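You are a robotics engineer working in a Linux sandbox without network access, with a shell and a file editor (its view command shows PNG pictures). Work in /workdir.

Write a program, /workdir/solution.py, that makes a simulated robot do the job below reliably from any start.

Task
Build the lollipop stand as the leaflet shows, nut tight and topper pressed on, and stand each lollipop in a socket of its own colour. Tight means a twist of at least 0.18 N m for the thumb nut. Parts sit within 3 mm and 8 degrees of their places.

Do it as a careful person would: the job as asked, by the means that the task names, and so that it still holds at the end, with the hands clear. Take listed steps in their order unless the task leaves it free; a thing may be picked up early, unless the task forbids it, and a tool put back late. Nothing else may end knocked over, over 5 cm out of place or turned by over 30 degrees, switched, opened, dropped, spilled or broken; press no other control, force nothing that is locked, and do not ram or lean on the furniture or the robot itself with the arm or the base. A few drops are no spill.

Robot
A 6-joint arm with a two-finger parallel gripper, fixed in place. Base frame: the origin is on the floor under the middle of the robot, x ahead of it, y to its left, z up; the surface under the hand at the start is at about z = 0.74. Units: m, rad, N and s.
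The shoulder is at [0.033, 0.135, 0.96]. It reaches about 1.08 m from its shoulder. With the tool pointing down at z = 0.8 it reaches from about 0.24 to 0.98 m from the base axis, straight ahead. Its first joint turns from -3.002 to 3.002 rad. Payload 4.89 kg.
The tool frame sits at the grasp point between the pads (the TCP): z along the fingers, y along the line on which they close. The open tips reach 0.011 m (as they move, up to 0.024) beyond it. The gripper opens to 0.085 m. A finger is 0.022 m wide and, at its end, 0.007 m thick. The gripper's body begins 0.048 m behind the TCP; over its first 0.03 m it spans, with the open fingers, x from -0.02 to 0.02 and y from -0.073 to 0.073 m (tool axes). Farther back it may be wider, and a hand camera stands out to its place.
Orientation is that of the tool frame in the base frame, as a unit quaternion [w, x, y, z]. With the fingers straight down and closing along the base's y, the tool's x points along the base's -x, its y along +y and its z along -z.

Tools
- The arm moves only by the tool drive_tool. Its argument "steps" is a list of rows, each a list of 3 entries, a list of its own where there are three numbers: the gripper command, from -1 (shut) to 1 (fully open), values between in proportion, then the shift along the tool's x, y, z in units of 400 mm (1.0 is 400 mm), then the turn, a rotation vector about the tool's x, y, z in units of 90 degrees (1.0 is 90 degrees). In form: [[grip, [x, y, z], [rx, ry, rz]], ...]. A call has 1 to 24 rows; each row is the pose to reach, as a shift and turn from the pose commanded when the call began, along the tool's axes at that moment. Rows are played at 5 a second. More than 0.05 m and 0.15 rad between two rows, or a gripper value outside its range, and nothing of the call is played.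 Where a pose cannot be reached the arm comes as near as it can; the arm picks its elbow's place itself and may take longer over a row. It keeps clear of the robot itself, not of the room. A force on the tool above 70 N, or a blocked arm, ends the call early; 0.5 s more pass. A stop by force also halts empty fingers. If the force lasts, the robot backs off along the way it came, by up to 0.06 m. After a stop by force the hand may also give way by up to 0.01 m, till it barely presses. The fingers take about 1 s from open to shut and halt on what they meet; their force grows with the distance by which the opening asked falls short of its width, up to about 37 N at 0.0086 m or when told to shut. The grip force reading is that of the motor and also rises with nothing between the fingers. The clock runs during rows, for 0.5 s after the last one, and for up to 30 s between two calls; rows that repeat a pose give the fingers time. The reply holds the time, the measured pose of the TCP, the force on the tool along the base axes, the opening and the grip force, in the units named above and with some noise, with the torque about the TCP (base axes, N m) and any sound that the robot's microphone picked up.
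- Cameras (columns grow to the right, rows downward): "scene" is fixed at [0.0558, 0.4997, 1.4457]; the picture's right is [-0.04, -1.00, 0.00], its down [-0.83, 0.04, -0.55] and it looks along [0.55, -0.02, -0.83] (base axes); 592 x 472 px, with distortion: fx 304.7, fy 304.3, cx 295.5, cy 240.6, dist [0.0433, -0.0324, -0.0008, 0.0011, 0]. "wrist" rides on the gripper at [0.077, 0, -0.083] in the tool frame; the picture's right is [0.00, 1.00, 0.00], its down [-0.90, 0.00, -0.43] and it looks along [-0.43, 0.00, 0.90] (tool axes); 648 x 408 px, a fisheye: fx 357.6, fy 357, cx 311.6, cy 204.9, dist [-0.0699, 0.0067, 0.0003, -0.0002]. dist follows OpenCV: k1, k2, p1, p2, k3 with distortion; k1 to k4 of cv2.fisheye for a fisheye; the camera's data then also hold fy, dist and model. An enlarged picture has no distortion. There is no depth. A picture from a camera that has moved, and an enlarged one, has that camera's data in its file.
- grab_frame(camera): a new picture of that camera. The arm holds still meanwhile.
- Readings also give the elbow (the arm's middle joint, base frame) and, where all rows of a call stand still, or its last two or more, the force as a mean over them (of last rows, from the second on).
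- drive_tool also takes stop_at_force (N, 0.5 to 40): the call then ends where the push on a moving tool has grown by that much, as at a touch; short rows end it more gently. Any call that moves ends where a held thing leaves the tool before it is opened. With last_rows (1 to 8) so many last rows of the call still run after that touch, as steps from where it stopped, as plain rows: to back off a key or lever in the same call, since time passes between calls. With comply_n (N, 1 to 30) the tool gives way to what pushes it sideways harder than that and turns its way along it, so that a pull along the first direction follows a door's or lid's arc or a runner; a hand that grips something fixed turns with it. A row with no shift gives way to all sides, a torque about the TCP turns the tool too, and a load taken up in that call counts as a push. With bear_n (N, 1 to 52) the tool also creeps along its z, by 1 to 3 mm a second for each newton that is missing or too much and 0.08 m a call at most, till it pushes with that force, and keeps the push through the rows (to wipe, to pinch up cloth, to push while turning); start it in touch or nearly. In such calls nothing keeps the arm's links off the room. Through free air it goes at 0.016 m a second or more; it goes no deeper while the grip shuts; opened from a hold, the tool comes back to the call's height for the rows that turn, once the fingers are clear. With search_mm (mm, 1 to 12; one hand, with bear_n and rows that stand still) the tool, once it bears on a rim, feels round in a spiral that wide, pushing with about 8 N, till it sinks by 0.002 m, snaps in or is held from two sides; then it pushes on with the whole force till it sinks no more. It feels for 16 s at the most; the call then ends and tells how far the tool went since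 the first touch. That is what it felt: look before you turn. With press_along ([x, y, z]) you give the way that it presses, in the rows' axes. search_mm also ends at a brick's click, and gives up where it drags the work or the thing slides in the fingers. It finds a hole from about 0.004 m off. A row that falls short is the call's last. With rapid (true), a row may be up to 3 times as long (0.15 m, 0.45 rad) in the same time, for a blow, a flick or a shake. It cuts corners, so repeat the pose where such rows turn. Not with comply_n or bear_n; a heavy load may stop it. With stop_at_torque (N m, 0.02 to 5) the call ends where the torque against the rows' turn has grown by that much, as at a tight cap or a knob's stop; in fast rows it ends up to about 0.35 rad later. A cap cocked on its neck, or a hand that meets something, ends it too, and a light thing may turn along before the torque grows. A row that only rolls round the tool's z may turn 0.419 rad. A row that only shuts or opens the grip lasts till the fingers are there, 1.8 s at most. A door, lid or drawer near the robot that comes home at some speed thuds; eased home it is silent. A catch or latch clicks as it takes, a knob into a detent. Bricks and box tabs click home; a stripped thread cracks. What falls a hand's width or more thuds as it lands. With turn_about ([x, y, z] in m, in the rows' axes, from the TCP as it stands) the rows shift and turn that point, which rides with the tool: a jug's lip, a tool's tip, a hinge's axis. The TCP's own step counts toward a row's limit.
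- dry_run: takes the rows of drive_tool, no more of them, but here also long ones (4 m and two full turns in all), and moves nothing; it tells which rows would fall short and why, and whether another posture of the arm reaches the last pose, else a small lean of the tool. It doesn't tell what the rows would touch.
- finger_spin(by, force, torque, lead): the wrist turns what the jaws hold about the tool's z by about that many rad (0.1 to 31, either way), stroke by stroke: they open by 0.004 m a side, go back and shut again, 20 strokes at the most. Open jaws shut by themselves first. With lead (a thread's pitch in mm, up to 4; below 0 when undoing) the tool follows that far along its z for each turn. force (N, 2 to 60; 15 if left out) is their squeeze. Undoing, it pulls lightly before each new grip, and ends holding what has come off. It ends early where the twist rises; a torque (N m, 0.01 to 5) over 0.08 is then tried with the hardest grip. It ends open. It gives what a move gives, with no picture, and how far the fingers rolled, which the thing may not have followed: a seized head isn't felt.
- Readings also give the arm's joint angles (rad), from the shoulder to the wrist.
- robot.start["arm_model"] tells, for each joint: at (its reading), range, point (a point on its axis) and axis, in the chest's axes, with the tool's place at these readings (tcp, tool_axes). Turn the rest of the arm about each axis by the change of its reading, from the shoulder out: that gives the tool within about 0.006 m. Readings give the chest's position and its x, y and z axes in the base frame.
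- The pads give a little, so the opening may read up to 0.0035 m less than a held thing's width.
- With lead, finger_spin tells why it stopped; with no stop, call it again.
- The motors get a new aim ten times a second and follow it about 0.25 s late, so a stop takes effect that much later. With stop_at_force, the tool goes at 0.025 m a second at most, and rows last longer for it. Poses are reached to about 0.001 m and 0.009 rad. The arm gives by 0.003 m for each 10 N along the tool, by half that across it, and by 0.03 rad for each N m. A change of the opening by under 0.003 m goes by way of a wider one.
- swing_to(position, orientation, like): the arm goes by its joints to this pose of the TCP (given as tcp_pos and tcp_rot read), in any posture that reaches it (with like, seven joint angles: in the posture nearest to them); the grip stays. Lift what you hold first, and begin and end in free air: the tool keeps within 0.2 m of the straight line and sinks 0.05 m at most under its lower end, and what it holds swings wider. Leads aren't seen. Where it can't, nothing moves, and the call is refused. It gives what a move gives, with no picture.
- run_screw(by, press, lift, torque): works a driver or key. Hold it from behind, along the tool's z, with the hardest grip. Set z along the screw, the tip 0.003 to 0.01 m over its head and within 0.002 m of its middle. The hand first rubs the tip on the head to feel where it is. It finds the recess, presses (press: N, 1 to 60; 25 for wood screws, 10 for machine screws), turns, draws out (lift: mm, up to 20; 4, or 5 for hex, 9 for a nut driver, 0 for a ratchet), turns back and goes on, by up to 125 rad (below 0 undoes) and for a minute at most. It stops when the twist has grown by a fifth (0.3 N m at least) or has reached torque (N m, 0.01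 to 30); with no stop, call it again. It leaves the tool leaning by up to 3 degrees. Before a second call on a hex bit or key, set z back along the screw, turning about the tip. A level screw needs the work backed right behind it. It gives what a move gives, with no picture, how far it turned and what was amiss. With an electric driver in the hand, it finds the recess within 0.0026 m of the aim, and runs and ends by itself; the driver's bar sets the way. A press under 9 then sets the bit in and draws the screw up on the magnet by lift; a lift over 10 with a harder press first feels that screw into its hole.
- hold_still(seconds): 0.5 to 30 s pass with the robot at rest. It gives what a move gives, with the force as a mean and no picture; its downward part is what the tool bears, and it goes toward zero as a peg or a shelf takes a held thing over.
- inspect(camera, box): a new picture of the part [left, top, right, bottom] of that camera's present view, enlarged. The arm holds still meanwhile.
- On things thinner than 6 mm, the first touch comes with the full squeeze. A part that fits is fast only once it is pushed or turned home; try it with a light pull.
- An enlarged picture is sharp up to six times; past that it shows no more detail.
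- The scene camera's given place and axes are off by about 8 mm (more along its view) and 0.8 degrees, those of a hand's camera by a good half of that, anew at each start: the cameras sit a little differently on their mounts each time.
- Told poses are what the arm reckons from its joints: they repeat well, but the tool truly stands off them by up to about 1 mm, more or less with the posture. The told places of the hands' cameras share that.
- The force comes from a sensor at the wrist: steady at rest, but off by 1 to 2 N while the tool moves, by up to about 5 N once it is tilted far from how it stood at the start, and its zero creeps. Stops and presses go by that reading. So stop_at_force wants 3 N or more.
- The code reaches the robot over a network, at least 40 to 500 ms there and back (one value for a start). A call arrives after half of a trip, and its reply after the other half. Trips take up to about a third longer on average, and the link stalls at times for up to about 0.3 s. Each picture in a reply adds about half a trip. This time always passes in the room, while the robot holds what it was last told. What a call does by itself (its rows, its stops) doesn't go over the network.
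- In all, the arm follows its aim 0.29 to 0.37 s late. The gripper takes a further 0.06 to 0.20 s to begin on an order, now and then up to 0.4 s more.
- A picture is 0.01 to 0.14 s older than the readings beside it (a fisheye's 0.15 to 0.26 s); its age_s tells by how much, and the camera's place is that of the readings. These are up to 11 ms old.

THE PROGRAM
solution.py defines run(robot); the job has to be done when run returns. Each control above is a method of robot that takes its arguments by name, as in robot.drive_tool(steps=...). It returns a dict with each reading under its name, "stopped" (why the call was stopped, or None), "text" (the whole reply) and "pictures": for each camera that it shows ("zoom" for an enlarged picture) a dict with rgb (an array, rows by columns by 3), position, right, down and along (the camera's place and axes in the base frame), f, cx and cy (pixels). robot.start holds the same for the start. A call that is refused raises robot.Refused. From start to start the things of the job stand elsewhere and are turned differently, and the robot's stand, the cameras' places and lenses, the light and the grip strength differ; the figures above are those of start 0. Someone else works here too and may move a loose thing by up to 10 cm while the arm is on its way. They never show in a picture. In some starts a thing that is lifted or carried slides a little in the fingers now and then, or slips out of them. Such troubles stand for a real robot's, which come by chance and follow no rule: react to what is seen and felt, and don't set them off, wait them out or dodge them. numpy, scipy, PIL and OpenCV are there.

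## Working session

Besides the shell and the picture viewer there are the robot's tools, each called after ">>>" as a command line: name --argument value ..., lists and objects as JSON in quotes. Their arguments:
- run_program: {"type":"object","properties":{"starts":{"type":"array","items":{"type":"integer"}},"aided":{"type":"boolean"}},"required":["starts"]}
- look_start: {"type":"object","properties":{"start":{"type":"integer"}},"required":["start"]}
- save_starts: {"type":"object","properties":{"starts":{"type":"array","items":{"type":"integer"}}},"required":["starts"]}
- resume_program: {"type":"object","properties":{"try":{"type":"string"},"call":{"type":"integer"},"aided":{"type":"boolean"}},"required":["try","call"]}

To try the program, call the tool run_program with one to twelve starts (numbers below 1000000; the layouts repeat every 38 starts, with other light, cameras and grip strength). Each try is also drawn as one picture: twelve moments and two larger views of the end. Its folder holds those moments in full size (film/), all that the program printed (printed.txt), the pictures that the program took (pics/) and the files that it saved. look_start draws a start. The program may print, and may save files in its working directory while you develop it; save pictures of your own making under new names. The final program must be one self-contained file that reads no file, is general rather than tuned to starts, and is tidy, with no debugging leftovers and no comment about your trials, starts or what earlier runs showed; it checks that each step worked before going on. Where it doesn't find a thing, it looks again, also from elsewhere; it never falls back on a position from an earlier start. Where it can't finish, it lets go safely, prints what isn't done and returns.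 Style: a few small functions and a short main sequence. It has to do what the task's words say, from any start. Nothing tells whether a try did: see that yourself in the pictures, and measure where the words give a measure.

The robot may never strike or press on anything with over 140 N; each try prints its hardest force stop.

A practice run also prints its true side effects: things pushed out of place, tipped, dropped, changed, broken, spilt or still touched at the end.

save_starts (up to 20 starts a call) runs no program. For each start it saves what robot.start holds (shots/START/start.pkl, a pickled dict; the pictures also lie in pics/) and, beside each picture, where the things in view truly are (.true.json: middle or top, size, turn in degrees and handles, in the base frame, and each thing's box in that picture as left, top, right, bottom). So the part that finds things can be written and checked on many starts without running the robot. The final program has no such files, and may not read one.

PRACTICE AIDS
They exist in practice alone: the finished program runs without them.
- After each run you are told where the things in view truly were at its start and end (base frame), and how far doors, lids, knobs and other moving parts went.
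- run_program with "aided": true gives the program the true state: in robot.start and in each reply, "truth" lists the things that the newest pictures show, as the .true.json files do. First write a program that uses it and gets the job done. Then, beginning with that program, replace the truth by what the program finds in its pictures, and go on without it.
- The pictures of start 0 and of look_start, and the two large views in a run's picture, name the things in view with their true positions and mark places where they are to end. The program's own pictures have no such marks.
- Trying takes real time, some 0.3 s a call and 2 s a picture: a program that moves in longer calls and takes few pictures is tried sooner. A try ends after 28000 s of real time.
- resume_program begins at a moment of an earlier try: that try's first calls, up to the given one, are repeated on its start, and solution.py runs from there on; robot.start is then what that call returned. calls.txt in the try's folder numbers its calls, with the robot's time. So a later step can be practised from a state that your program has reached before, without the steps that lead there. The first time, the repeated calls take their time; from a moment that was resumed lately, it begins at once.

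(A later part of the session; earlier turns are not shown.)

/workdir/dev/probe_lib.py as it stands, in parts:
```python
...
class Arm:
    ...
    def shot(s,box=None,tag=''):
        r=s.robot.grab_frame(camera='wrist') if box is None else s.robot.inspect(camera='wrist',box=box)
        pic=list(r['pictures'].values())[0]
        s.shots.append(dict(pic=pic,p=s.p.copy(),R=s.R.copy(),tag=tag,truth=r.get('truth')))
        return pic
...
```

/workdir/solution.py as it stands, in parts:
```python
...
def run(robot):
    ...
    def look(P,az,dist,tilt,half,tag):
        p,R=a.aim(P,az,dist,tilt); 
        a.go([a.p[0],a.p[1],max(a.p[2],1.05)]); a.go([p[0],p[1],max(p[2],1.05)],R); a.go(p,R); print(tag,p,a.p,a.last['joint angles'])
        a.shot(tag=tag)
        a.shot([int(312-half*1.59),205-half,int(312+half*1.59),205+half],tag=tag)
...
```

>>> run_program --starts '[0]' --aided true

```text
start 0: the program ran to its end; ended at 61 s after 60 calls; force stops 0; side effects: none; picture: runs/004_start0/film.png
truly, at the start (base frame, m): stand foot middle [0.552, 0.481, 0.837], turned -45.0 degrees; large tier middle [0.368, 0.63, 0.755], turned -41.0 degrees; small tier middle [0.584, 0.728, 0.755], turned -150.0 degrees; short sleeve middle [0.547, 0.86, 0.751], turned -29.0 degrees; long sleeve middle [0.41, 0.459, 0.77], turned -109.0 degrees; collar middle [0.242, 0.865, 0.744], turned -55.0 degrees; lollipop middle [0.788, 0.197, 0.752], turned 20.0 degrees; lollipop middle [0.67, 0.635, 0.748], turned 159.0 degrees; lollipop middle [0.72, 0.489, 0.748], turned -179.0 degrees; lollipop middle [0.895, 0.355, 0.748], turned 33.0 degrees; lollipop middle [0.436, 0.389, 0.748], turned -56.0 degrees; lollipop middle [0.696, 0.405, 0.752], turned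 -119.0 degrees; lollipop middle [0.658, 0.439, 0.748], turned 131.0 degrees; lollipop middle [0.633, 0.557, 0.748], turned 173.0 degrees; lollipop middle [0.78, 0.351, 0.752], turned 174.0 degrees; lollipop middle [0.502, 0.332, 0.748], turned 4.0 degrees
truly, at the end (base frame, m): stand foot middle [0.552, 0.481, 0.837], turned -45.0 degrees; large tier middle [0.368, 0.63, 0.755], turned -41.0 degrees; small tier middle [0.584, 0.728, 0.755], turned -150.0 degrees; short sleeve middle [0.547, 0.86, 0.751], turned -29.0 degrees; long sleeve middle [0.41, 0.459, 0.77], turned -109.0 degrees; collar middle [0.242, 0.865, 0.744], turned -55.0 degrees; lollipop middle [0.67, 0.635, 0.748], turned 159.0 degrees; lollipop middle [0.72, 0.489, 0.748], turned -179.0 degrees; lollipop middle [0.895, 0.355, 0.748], turned 33.0 degrees; lollipop middle [0.436, 0.389, 0.748], turned -56.0 degrees; lollipop middle [0.696, 0.405, 0.752], turned -119.0 degrees; lollipop middle [0.658, 0.439, 0.748], turned 131.0 degrees; lollipop middle [0.633, 0.557, 0.748], turned 173.0 degrees; lollipop middle [0.78, 0.351, 0.752], turned 174.0 degrees; lollipop middle [0.502, 0.332, 0.748], turned 4.0 degrees; thumb nut middle [0.231, 0.529, 0.747], turned 79.0 degrees
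/workdir/runs/004_start0 True
leaflet [0.66891372 0.5082124  1.00755676] [0.6693 0.5085 1.0077] [0.51, 0.532, 0.0, 1.445, 2.48, 1.522, -0.082]
post [0.57224474 0.481      1.00590052] [0.5717 0.4807 1.0061] [0.511, 0.646, 0.0, 1.018, 1.403, 1.426, 0.49]
post side [0.40298623 0.481      0.96571915] [0.403  0.4808 0.9652] [0.908, 0.258, 0.0, 1.988, 2.642, 2.037, 0.813]
large [0.3375  0.63    0.89775] [0.3367 0.6305 0.8975] [0.96, 0.565, 0.0, 1.48, 2.042, 1.567, 0.955]
small [0.5535  0.728   0.89775] [0.5527 0.7282 0.8979] [0.822, 1.093, 0.0, 0.518, 1.609, 1.567, 0.819]
short [0.538  0.86   0.8486] [0.5489 0.7342 0.9929] [0.831, 1.22, 0.0, 0.021, 1.25, 1.567, 0.826]
collar [0.23892182 0.85654277 0.8416    ] [0.2382 0.8557 0.8419] [1.211, 1.098, 0.0, 0.651, 1.747, 1.569, -0.016]
tray [0.25221495 0.65113598 0.9479    ] [0.2525 0.6511 0.9479] [1.086, 0.496, 0.0, 1.449, 1.939, 1.574, -0.134]
nut [0.25692182 0.52154277 0.8476    ] [0.2572 0.5229 0.8468] [0.969, 0.375, 0.0, 1.943, 2.316, 1.573, -0.26]
rack [0.71113598 0.28221495 0.9379    ] [0.7113 0.2824 0.9375] [0.222, 0.574, 0.0, 1.353, 1.923, 1.576, -0.126]
lolly [0.49354277 0.32892182 0.8456    ] [0.4929 0.3284 0.8457] [0.398, 0.347, 0.0, 1.988, 2.334, 1.567, 0.052]
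88.11684250831604
leaflet []
leaflet []
 []
 []
 []
 []
post []
post []
post side []
post side []
large []
large []
 []
small []
small []
short []
short []
collar []
collar []
tray []
tray []
nut []
nut []
rack []
rack []
lolly []
lolly []
```

```bash
cd /workdir; d=$(ls -d runs/* | tail -1); echo $d; ls $d $d/pics | grep -v json | tr '\n' ' '
```

```text
runs/004_start0
runs/004_start0: calls.txt film film.png pics printed.txt shots.pkl solution.py  runs/004_start0/pics: 000_scene.png 000_wrist.png 004_wrist.png 006_zoom.png 007_zoom.png 008_zoom.png 009_zoom.png 010_zoom.png 015_wrist.png 016_zoom.png 020_wrist.png 022_zoom.png 026_wrist.png 028_zoom.png 029_zoom.png 034_wrist.png 035_zoom.png 039_wrist.png 040_zoom.png 045_wrist.png 046_zoom.png 051_wrist.png 052_zoom.png 057_wrist.png 058_zoom.png 063_wrist.png 064_zoom.png 070_wrist.png 071_zoom.png 
```

```bash
cd /workdir; cat > dev/sheet.py <<'EOF'
import sys,cv2,numpy as np
def sheet(files,out,cols=2,w=648):
    ims=[]
    for f in files:
        im=cv2.imread(f) if isinstance(f,str) else f
        im=cv2.resize(im,(w,int(im.shape[0]*w/im.shape[1])),interpolation=cv2.INTER_AREA)
        if isinstance(f,str): cv2.putText(im,f.split('/')[-1][:-4],(5,16),0,0.5,(0,0,255),1)
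        ims.append(im)
    h=max(i.shape[0] for i in ims)
    ims=[np.pad(i,((0,h-i.shape[0]),(0,0),(0,0))) for i in ims]
    while len(ims)%cols: ims.append(ims[0]*0)
    cv2.imwrite(out,np.vstack([np.hstack(ims[i:i+cols]) for i in range(0,len(ims),cols)]))
if __name__=='__main__':
    sheet(sys.argv[4:],sys.argv[1],int(sys.argv[2]),int(sys.argv[3]))
EOF
cd runs/004_start0/pics; python3 /workdir/dev/sheet.py /workdir/tmp/a.png 2 648 004_wrist.png 006_zoom.png 007_zoom.png 008_zoom.png 009_zoom.png 010_zoom.png; python3 /workdir/dev/sheet.py /workdir/tmp/b.png 2 648 016_zoom.png 022_zoom.png 028_zoom.png 029_zoom.png 035_zoom.png 046_zoom.png; python3 /workdir/dev/sheet.py /workdir/tmp/c.png 2 648 052_zoom.png 058_zoom.png 064_zoom.png 071_zoom.png 070_wrist.png 040_zoom.png; cat 016_zoom.json; cat ../calls.txt | head -12
```

```text
{"position": [0.5224, 0.4801, 1.108], "right": [-0.0009, 1.0, 0.0016], "down": [0.9888, 0.0006, 0.1497], "along": [0.1497, 0.0017, -0.9888], "f": 1416.4, "cx": 324.4, "cy": 323.5, "age_s": 0.175}1 0.9 s drive_tool
2 3.8 s drive_tool
3 4.8 s drive_tool
4 5.0 s grab_frame
5 5.3 s inspect
6 5.5 s inspect
7 5.8 s inspect
8 6.0 s inspect
9 6.3 s inspect
10 7.4 s drive_tool
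11 9.9 s drive_tool
12 10.9 s drive_tool
```

View /workdir/tmp/a.png

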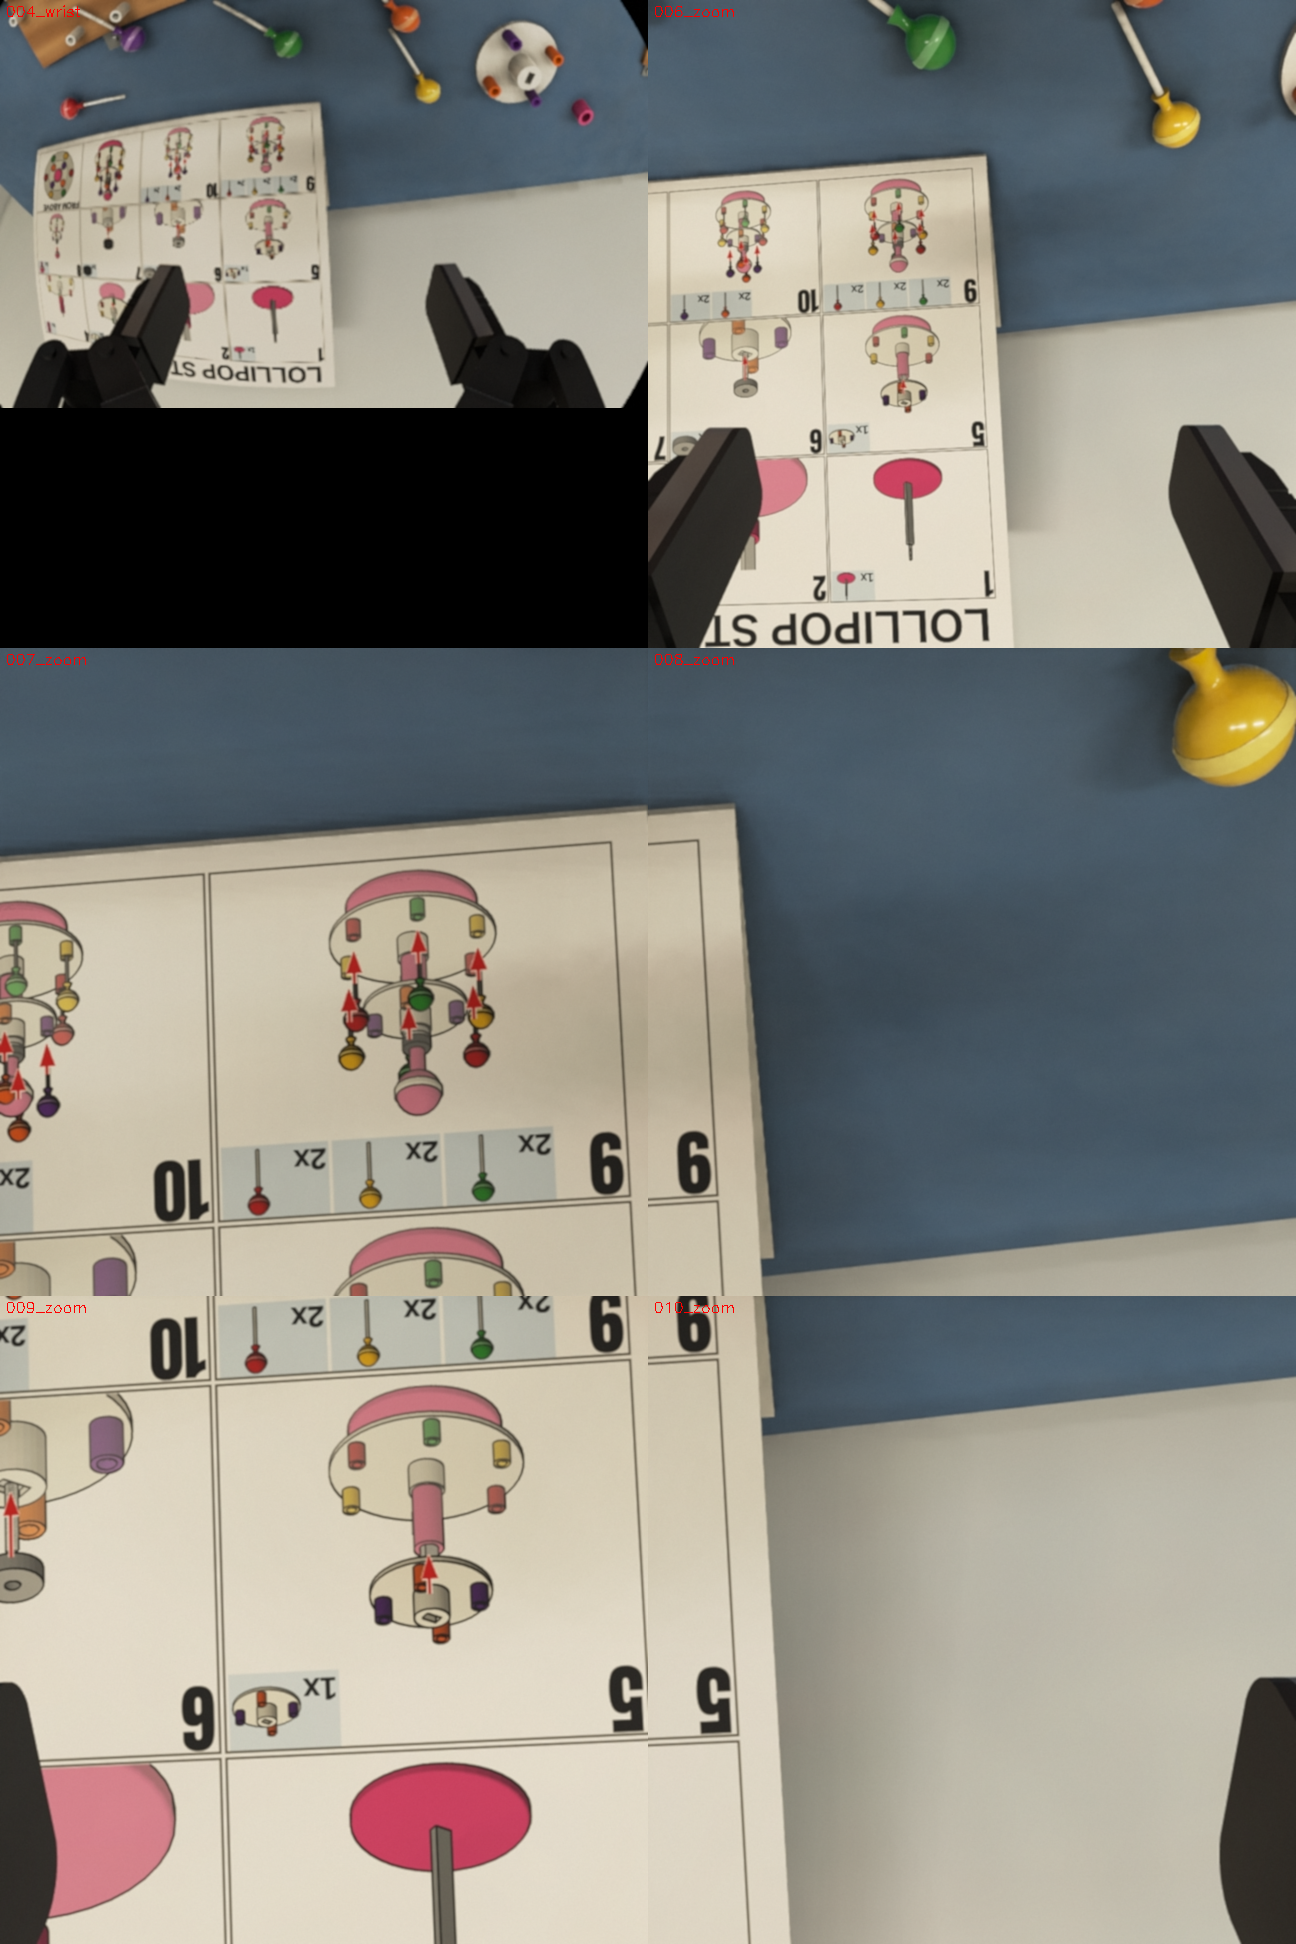

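View /workdir/tmp/b.png

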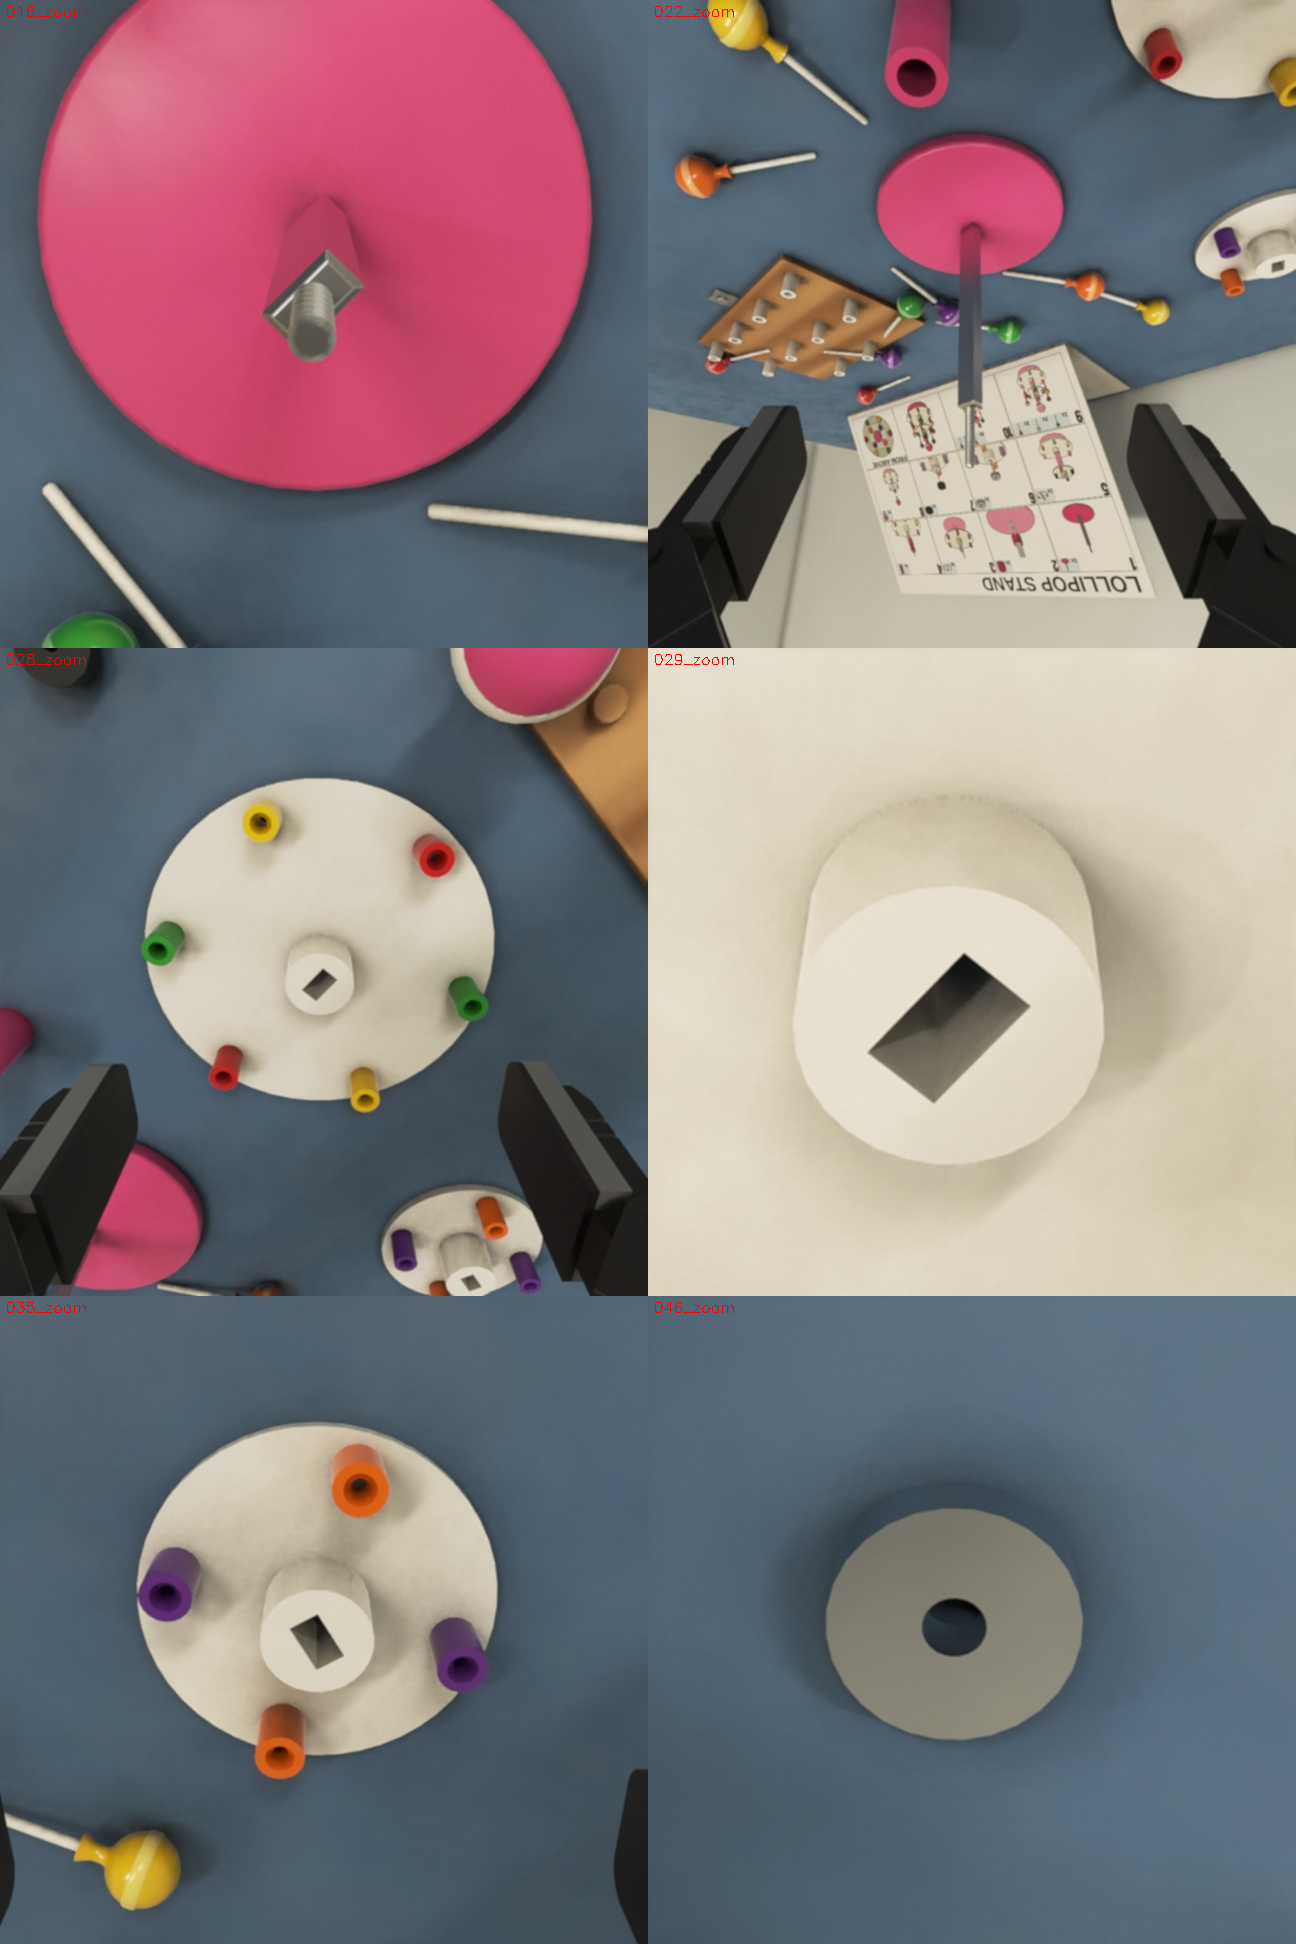

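View /workdir/tmp/c.png

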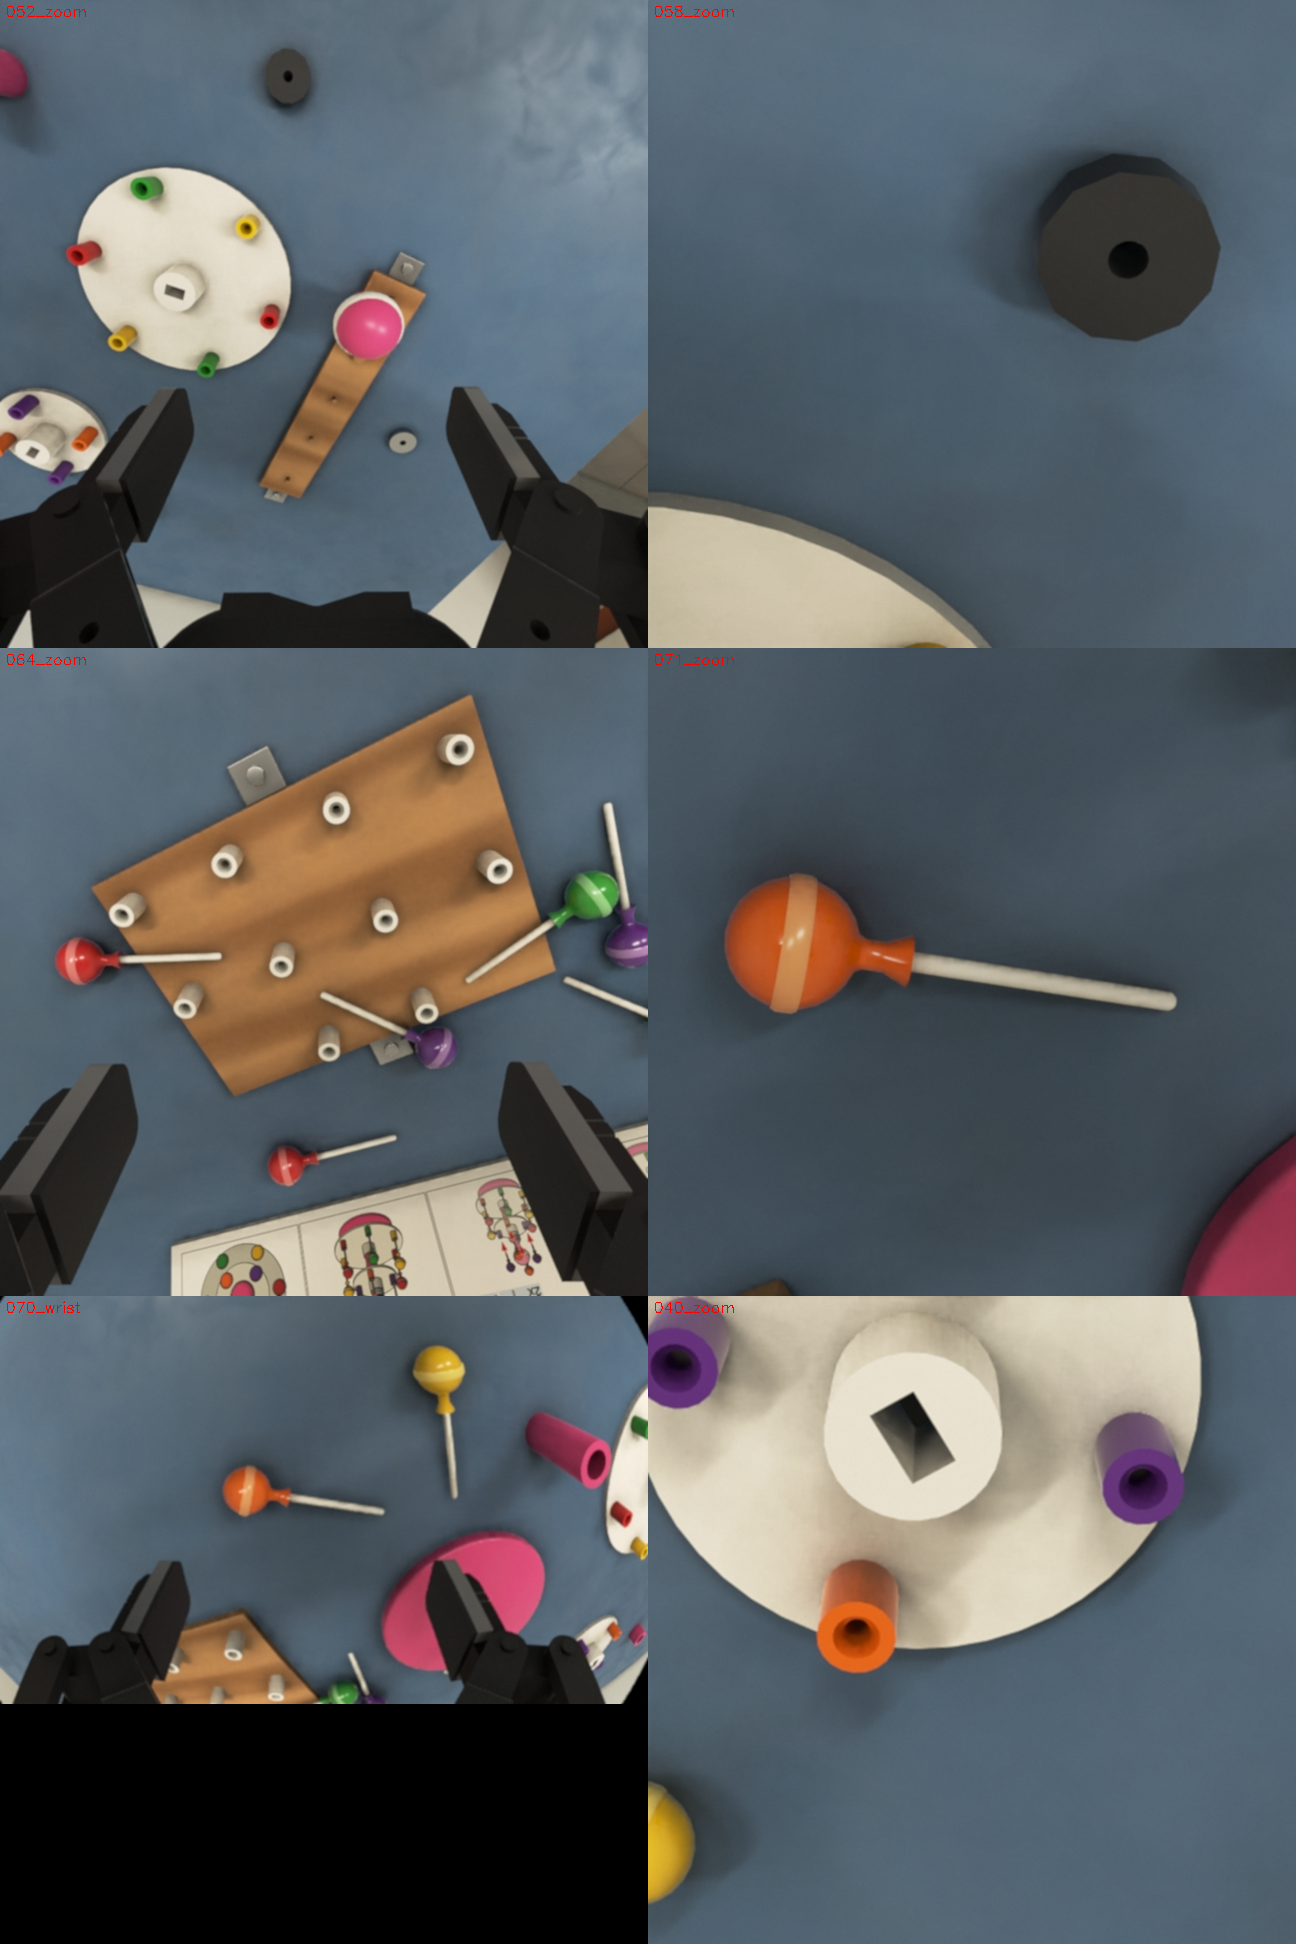

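```bash
cd /workdir; cat > dev/ortho_scene.py <<'EOF'
import pickle,numpy as np,cv2,json,sys
sys.path.insert(0,'dev'); from sheet import sheet
def proj(pic,P):
    d=P-pic['position']; x=d@pic['right']; y=d@pic['down']; z=np.maximum(d@pic['along'],1e-3)
    x=x/z;y=y/z;r2=x*x+y*y;k=pic['dist'];s=1+k[0]*r2+k[1]*r2*r2
    u=pic['f']*x*s+pic['cx']; u[r2>2.2]=-1
    return u,pic['fy']*y*s+pic['cy']
ims=[]
for i in range(38):
    s=pickle.load(open(f'shots/{i}/start.pkl','rb')); pic=s['pictures']['scene']
    t=json.load(open(f'shots/{i}/pics/000_scene.true.json'))['things']
    f=[x for x in t if x['name']=='stand foot'][0]
    c=np.array(f['centre'][:2]); az=np.arctan2(c[1],c[0])
    far=sorted([(round(np.hypot(x['centre'][0]-.06,x['centre'][1]),2),x['name'][:5]) for x in t])
    print(i,s['chest position'],'foot r %.2f az %.0f yaw %.0f'%(np.hypot(*c),np.degrees(az),f['yaw']),far[0],far[-2:], 'j',s['joint angles'][4:])
    e1=np.array([np.cos(az),np.sin(az)]);e2=np.array([np.sin(az),-np.cos(az)])
    V,U=np.mgrid[0:330,0:430]; xy=c+((165-V)*.003)[...,None]*e1+((U-215)*.003)[...,None]*e2
    u,v=proj(pic,np.dstack([xy,np.full(U.shape,.745)]))
    im=cv2.remap(pic['rgb'][:,:,::-1],u.astype('f'),v.astype('f'),cv2.INTER_CUBIC)
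    cv2.putText(im,str(i),(5,20),0,.7,(0,0,255),2); ims.append(im)
sheet(ims[:20],'tmp/a.png',4,430); sheet(ims[20:],'tmp/b.png',4,430)
EOF
python3 dev/ortho_scene.py
```

```text
0 [-0.0001, -0.0001, 0.9599] foot r 0.73 az 41 yaw -45 (np.float64(0.54), 'lolli') [(np.float64(0.91), 'lolli'), (np.float64(0.99), 'short')] j [1.669, 1.571, 0.201]
1 [0.0001, 0.0, 0.9598] foot r 0.60 az 42 yaw 125 (np.float64(0.56), 'lolli') [(np.float64(0.89), 'long '), (np.float64(0.99), 'small')] j [1.881, 1.571, 1.508]
2 [0.0001, -0.0, 0.9601] foot r 0.54 az 34 yaw 63 (np.float64(0.44), 'lolli') [(np.float64(0.77), 'lolli'), (np.float64(0.83), 'lolli')] j [1.955, 1.569, 0.417]
3 [0.0001, -0.0, 0.9599] foot r 0.76 az 42 yaw -48 (np.float64(0.52), 'lolli') [(np.float64(0.91), 'lolli'), (np.float64(0.99), 'long ')] j [1.885, 1.571, 0.724]
4 [-0.0001, -0.0001, 0.9599] foot r 0.72 az -32 yaw -154 (np.float64(0.38), 'colla') [(np.float64(0.98), 'lolli'), (np.float64(1.03), 'lolli')] j [1.707, 1.571, -1.236]
5 [-0.0001, -0.0002, 0.96] foot r 0.69 az 33 yaw 50 (np.float64(0.39), 'lolli') [(np.float64(0.87), 'lolli'), (np.float64(0.91), 'small')] j [1.796, 1.571, 0.515]
6 [-0.0001, -0.0, 0.96] foot r 0.60 az 51 yaw -9 (np.float64(0.44), 'lolli') [(np.float64(0.75), 'lolli'), (np.float64(0.83), 'small')] j [1.766, 1.571, 0.501]
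7 [-0.0001, 0.0002, 0.9601] foot r 0.53 az 57 yaw 154 (np.float64(0.35), 'lolli') [(np.float64(0.83), 'small'), (np.float64(0.98), 'colla')] j [1.703, 1.571, 1.288]
8 [0.0, 0.0, 0.9599] foot r 0.68 az -13 yaw 174 (np.float64(0.43), 'long ') [(np.float64(0.88), 'lolli'), (np.float64(0.9), 'lolli')] j [1.719, 1.571, -0.562]
9 [-0.0001, 0.0, 0.9601] foot r 0.73 az 49 yaw -130 (np.float64(0.34), 'lolli') [(np.float64(0.8), 'lolli'), (np.float64(0.89), 'small')] j [1.749, 1.571, 1.299]
10 [-0.0001, 0.0001, 0.9599] foot r 0.63 az 49 yaw -140 (np.float64(0.44), 'lolli') [(np.float64(0.95), 'long '), (np.float64(1.03), 'colla')] j [1.824, 1.569, 0.583]
11 [0.0, -0.0, 0.96] foot r 0.69 az 44 yaw 24 (np.float64(0.43), 'lolli') [(np.float64(0.83), 'lolli'), (np.float64(0.85), 'small')] j [1.703, 1.571, 0.82]
12 [0.0001, 0.0001, 0.9601] foot r 0.73 az 43 yaw -42 (np.float64(0.52), 'lolli') [(np.float64(0.83), 'lolli'), (np.float64(0.98), 'small')] j [1.946, 1.571, -0.248]
13 [-0.0, -0.0, 0.96] foot r 0.54 az 46 yaw -95 (np.float64(0.45), 'lolli') [(np.float64(0.83), 'small'), (np.float64(0.84), 'lolli')] j [1.855, 1.571, 1.047]
14 [0.0, -0.0001, 0.96] foot r 0.75 az 48 yaw -67 (np.float64(0.47), 'lolli') [(np.float64(0.85), 'small'), (np.float64(0.86), 'lolli')] j [1.967, 1.569, 0.01]
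15 [0.0001, -0.0001, 0.96] foot r 0.79 az -30 yaw -90 (np.float64(0.48), 'large') [(np.float64(0.97), 'small'), (np.float64(0.98), 'lolli')] j [1.838, 1.571, -0.428]
16 [-0.0001, 0.0, 0.96] foot r 0.48 az 48 yaw -150 (np.float64(0.44), 'stand') [(np.float64(0.82), 'long '), (np.float64(0.85), 'small')] j [1.899, 1.571, 1.145]
17 [-0.0001, -0.0002, 0.96] foot r 0.62 az 36 yaw -46 (np.float64(0.35), 'lolli') [(np.float64(0.82), 'lolli'), (np.float64(0.9), 'small')] j [1.737, 1.571, -0.288]
18 [0.0, 0.0001, 0.96] foot r 0.51 az 42 yaw 49 (np.float64(0.36), 'long ') [(np.float64(0.73), 'short'), (np.float64(0.76), 'lolli')] j [1.71, 1.571, 0.511]
19 [-0.0001, 0.0001, 0.9598] foot r 0.75 az -8 yaw 18 (np.float64(0.36), 'colla') [(np.float64(0.78), 'lolli'), (np.float64(0.84), 'lolli')] j [1.777, 1.571, 0.058]
20 [0.0001, 0.0, 0.96] foot r 0.73 az 41 yaw -45 (np.float64(0.55), 'lolli') [(np.float64(0.9), 'lolli'), (np.float64(0.94), 'colla')] j [1.862, 1.571, 0.698]
21 [-0.0001, 0.0, 0.96] foot r 0.72 az 48 yaw -150 (np.float64(0.32), 'lolli') [(np.float64(0.97), 'long '), (np.float64(0.97), 'short')] j [1.759, 1.571, 1.091]
22 [-0.0, -0.0001, 0.9601] foot r 0.63 az 40 yaw 115 (np.float64(0.42), 'lolli') [(np.float64(0.81), 'lolli'), (np.float64(0.83), 'lolli')] j [1.878, 1.573, -0.012]
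23 [-0.0002, 0.0001, 0.9601] foot r 0.54 az 56 yaw 139 (np.float64(0.38), 'lolli') [(np.float64(0.78), 'lolli'), (np.float64(0.79), 'colla')] j [1.97, 1.571, 0.998]
24 [0.0001, 0.0001, 0.9598] foot r 0.62 az 35 yaw 145 (np.float64(0.45), 'lolli') [(np.float64(0.88), 'small'), (np.float64(0.92), 'colla')] j [1.695, 1.573, -0.321]
25 [-0.0001, -0.0, 0.9601] foot r 0.61 az 40 yaw 42 (np.float64(0.37), 'lolli') [(np.float64(0.78), 'lolli'), (np.float64(0.78), 'short')] j [1.796, 1.573, 0.351]
26 [0.0001, -0.0, 0.96] foot r 0.64 az 38 yaw -133 (np.float64(0.38), 'lolli') [(np.float64(0.84), 'lolli'), (np.float64(0.87), 'short')] j [1.824, 1.571, 0.33]
27 [0.0, 0.0, 0.96] foot r 0.47 az 51 yaw -144 (np.float64(0.31), 'lolli') [(np.float64(0.83), 'small'), (np.float64(0.98), 'short')] j [1.728, 1.569, -0.086]
28 [-0.0001, -0.0, 0.96] foot r 0.64 az 41 yaw -150 (np.float64(0.59), 'colla') [(np.float64(0.88), 'lolli'), (np.float64(0.91), 'lolli')] j [1.944, 1.571, 0.901]
29 [-0.0001, -0.0, 0.96] foot r 0.74 az 42 yaw -72 (np.float64(0.57), 'lolli') [(np.float64(0.96), 'lolli'), (np.float64(0.99), 'lolli')] j [1.972, 1.567, 0.019]
30 [0.0001, -0.0002, 0.9601] foot r 0.46 az 42 yaw -25 (np.float64(0.42), 'stand') [(np.float64(0.89), 'long '), (np.float64(0.91), 'small')] j [1.963, 1.571, 0.393]
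31 [-0.0001, -0.0001, 0.9599] foot r 0.66 az -22 yaw 90 (np.float64(0.37), 'large') [(np.float64(0.91), 'long '), (np.float64(0.93), 'lolli')] j [1.784, 1.571, -0.316]
32 [-0.0002, 0.0001, 0.96] foot r 0.65 az 38 yaw 115 (np.float64(0.54), 'lolli') [(np.float64(0.86), 'small'), (np.float64(0.87), 'lolli')] j [1.864, 1.571, 1.333]
33 [-0.0001, -0.0002, 0.9599] foot r 0.74 az 37 yaw -45 (np.float64(0.48), 'lolli') [(np.float64(0.88), 'small'), (np.float64(1.01), 'thumb')] j [1.92, 1.571, 1.189]
34 [0.0, -0.0001, 0.9599] foot r 0.58 az 38 yaw 39 (np.float64(0.45), 'lolli') [(np.float64(0.78), 'lolli'), (np.float64(0.82), 'colla')] j [1.745, 1.571, 0.827]
35 [-0.0001, 0.0001, 0.96] foot r 0.56 az 37 yaw 149 (np.float64(0.51), 'stand') [(np.float64(0.89), 'lolli'), (np.float64(0.94), 'small')] j [1.869, 1.571, 0.052]
36 [0.0001, -0.0001, 0.96] foot r 0.73 az 43 yaw -40 (np.float64(0.52), 'lolli') [(np.float64(0.88), 'lolli'), (np.float64(0.97), 'long ')] j [1.716, 1.571, 0.689]
37 [-0.0, -0.0001, 0.96] foot r 0.75 az 36 yaw 64 (np.float64(0.45), 'lolli') [(np.float64(0.89), 'lolli'), (np.float64(0.89), 'small')] j [1.953, 1.571, 0.185]
```

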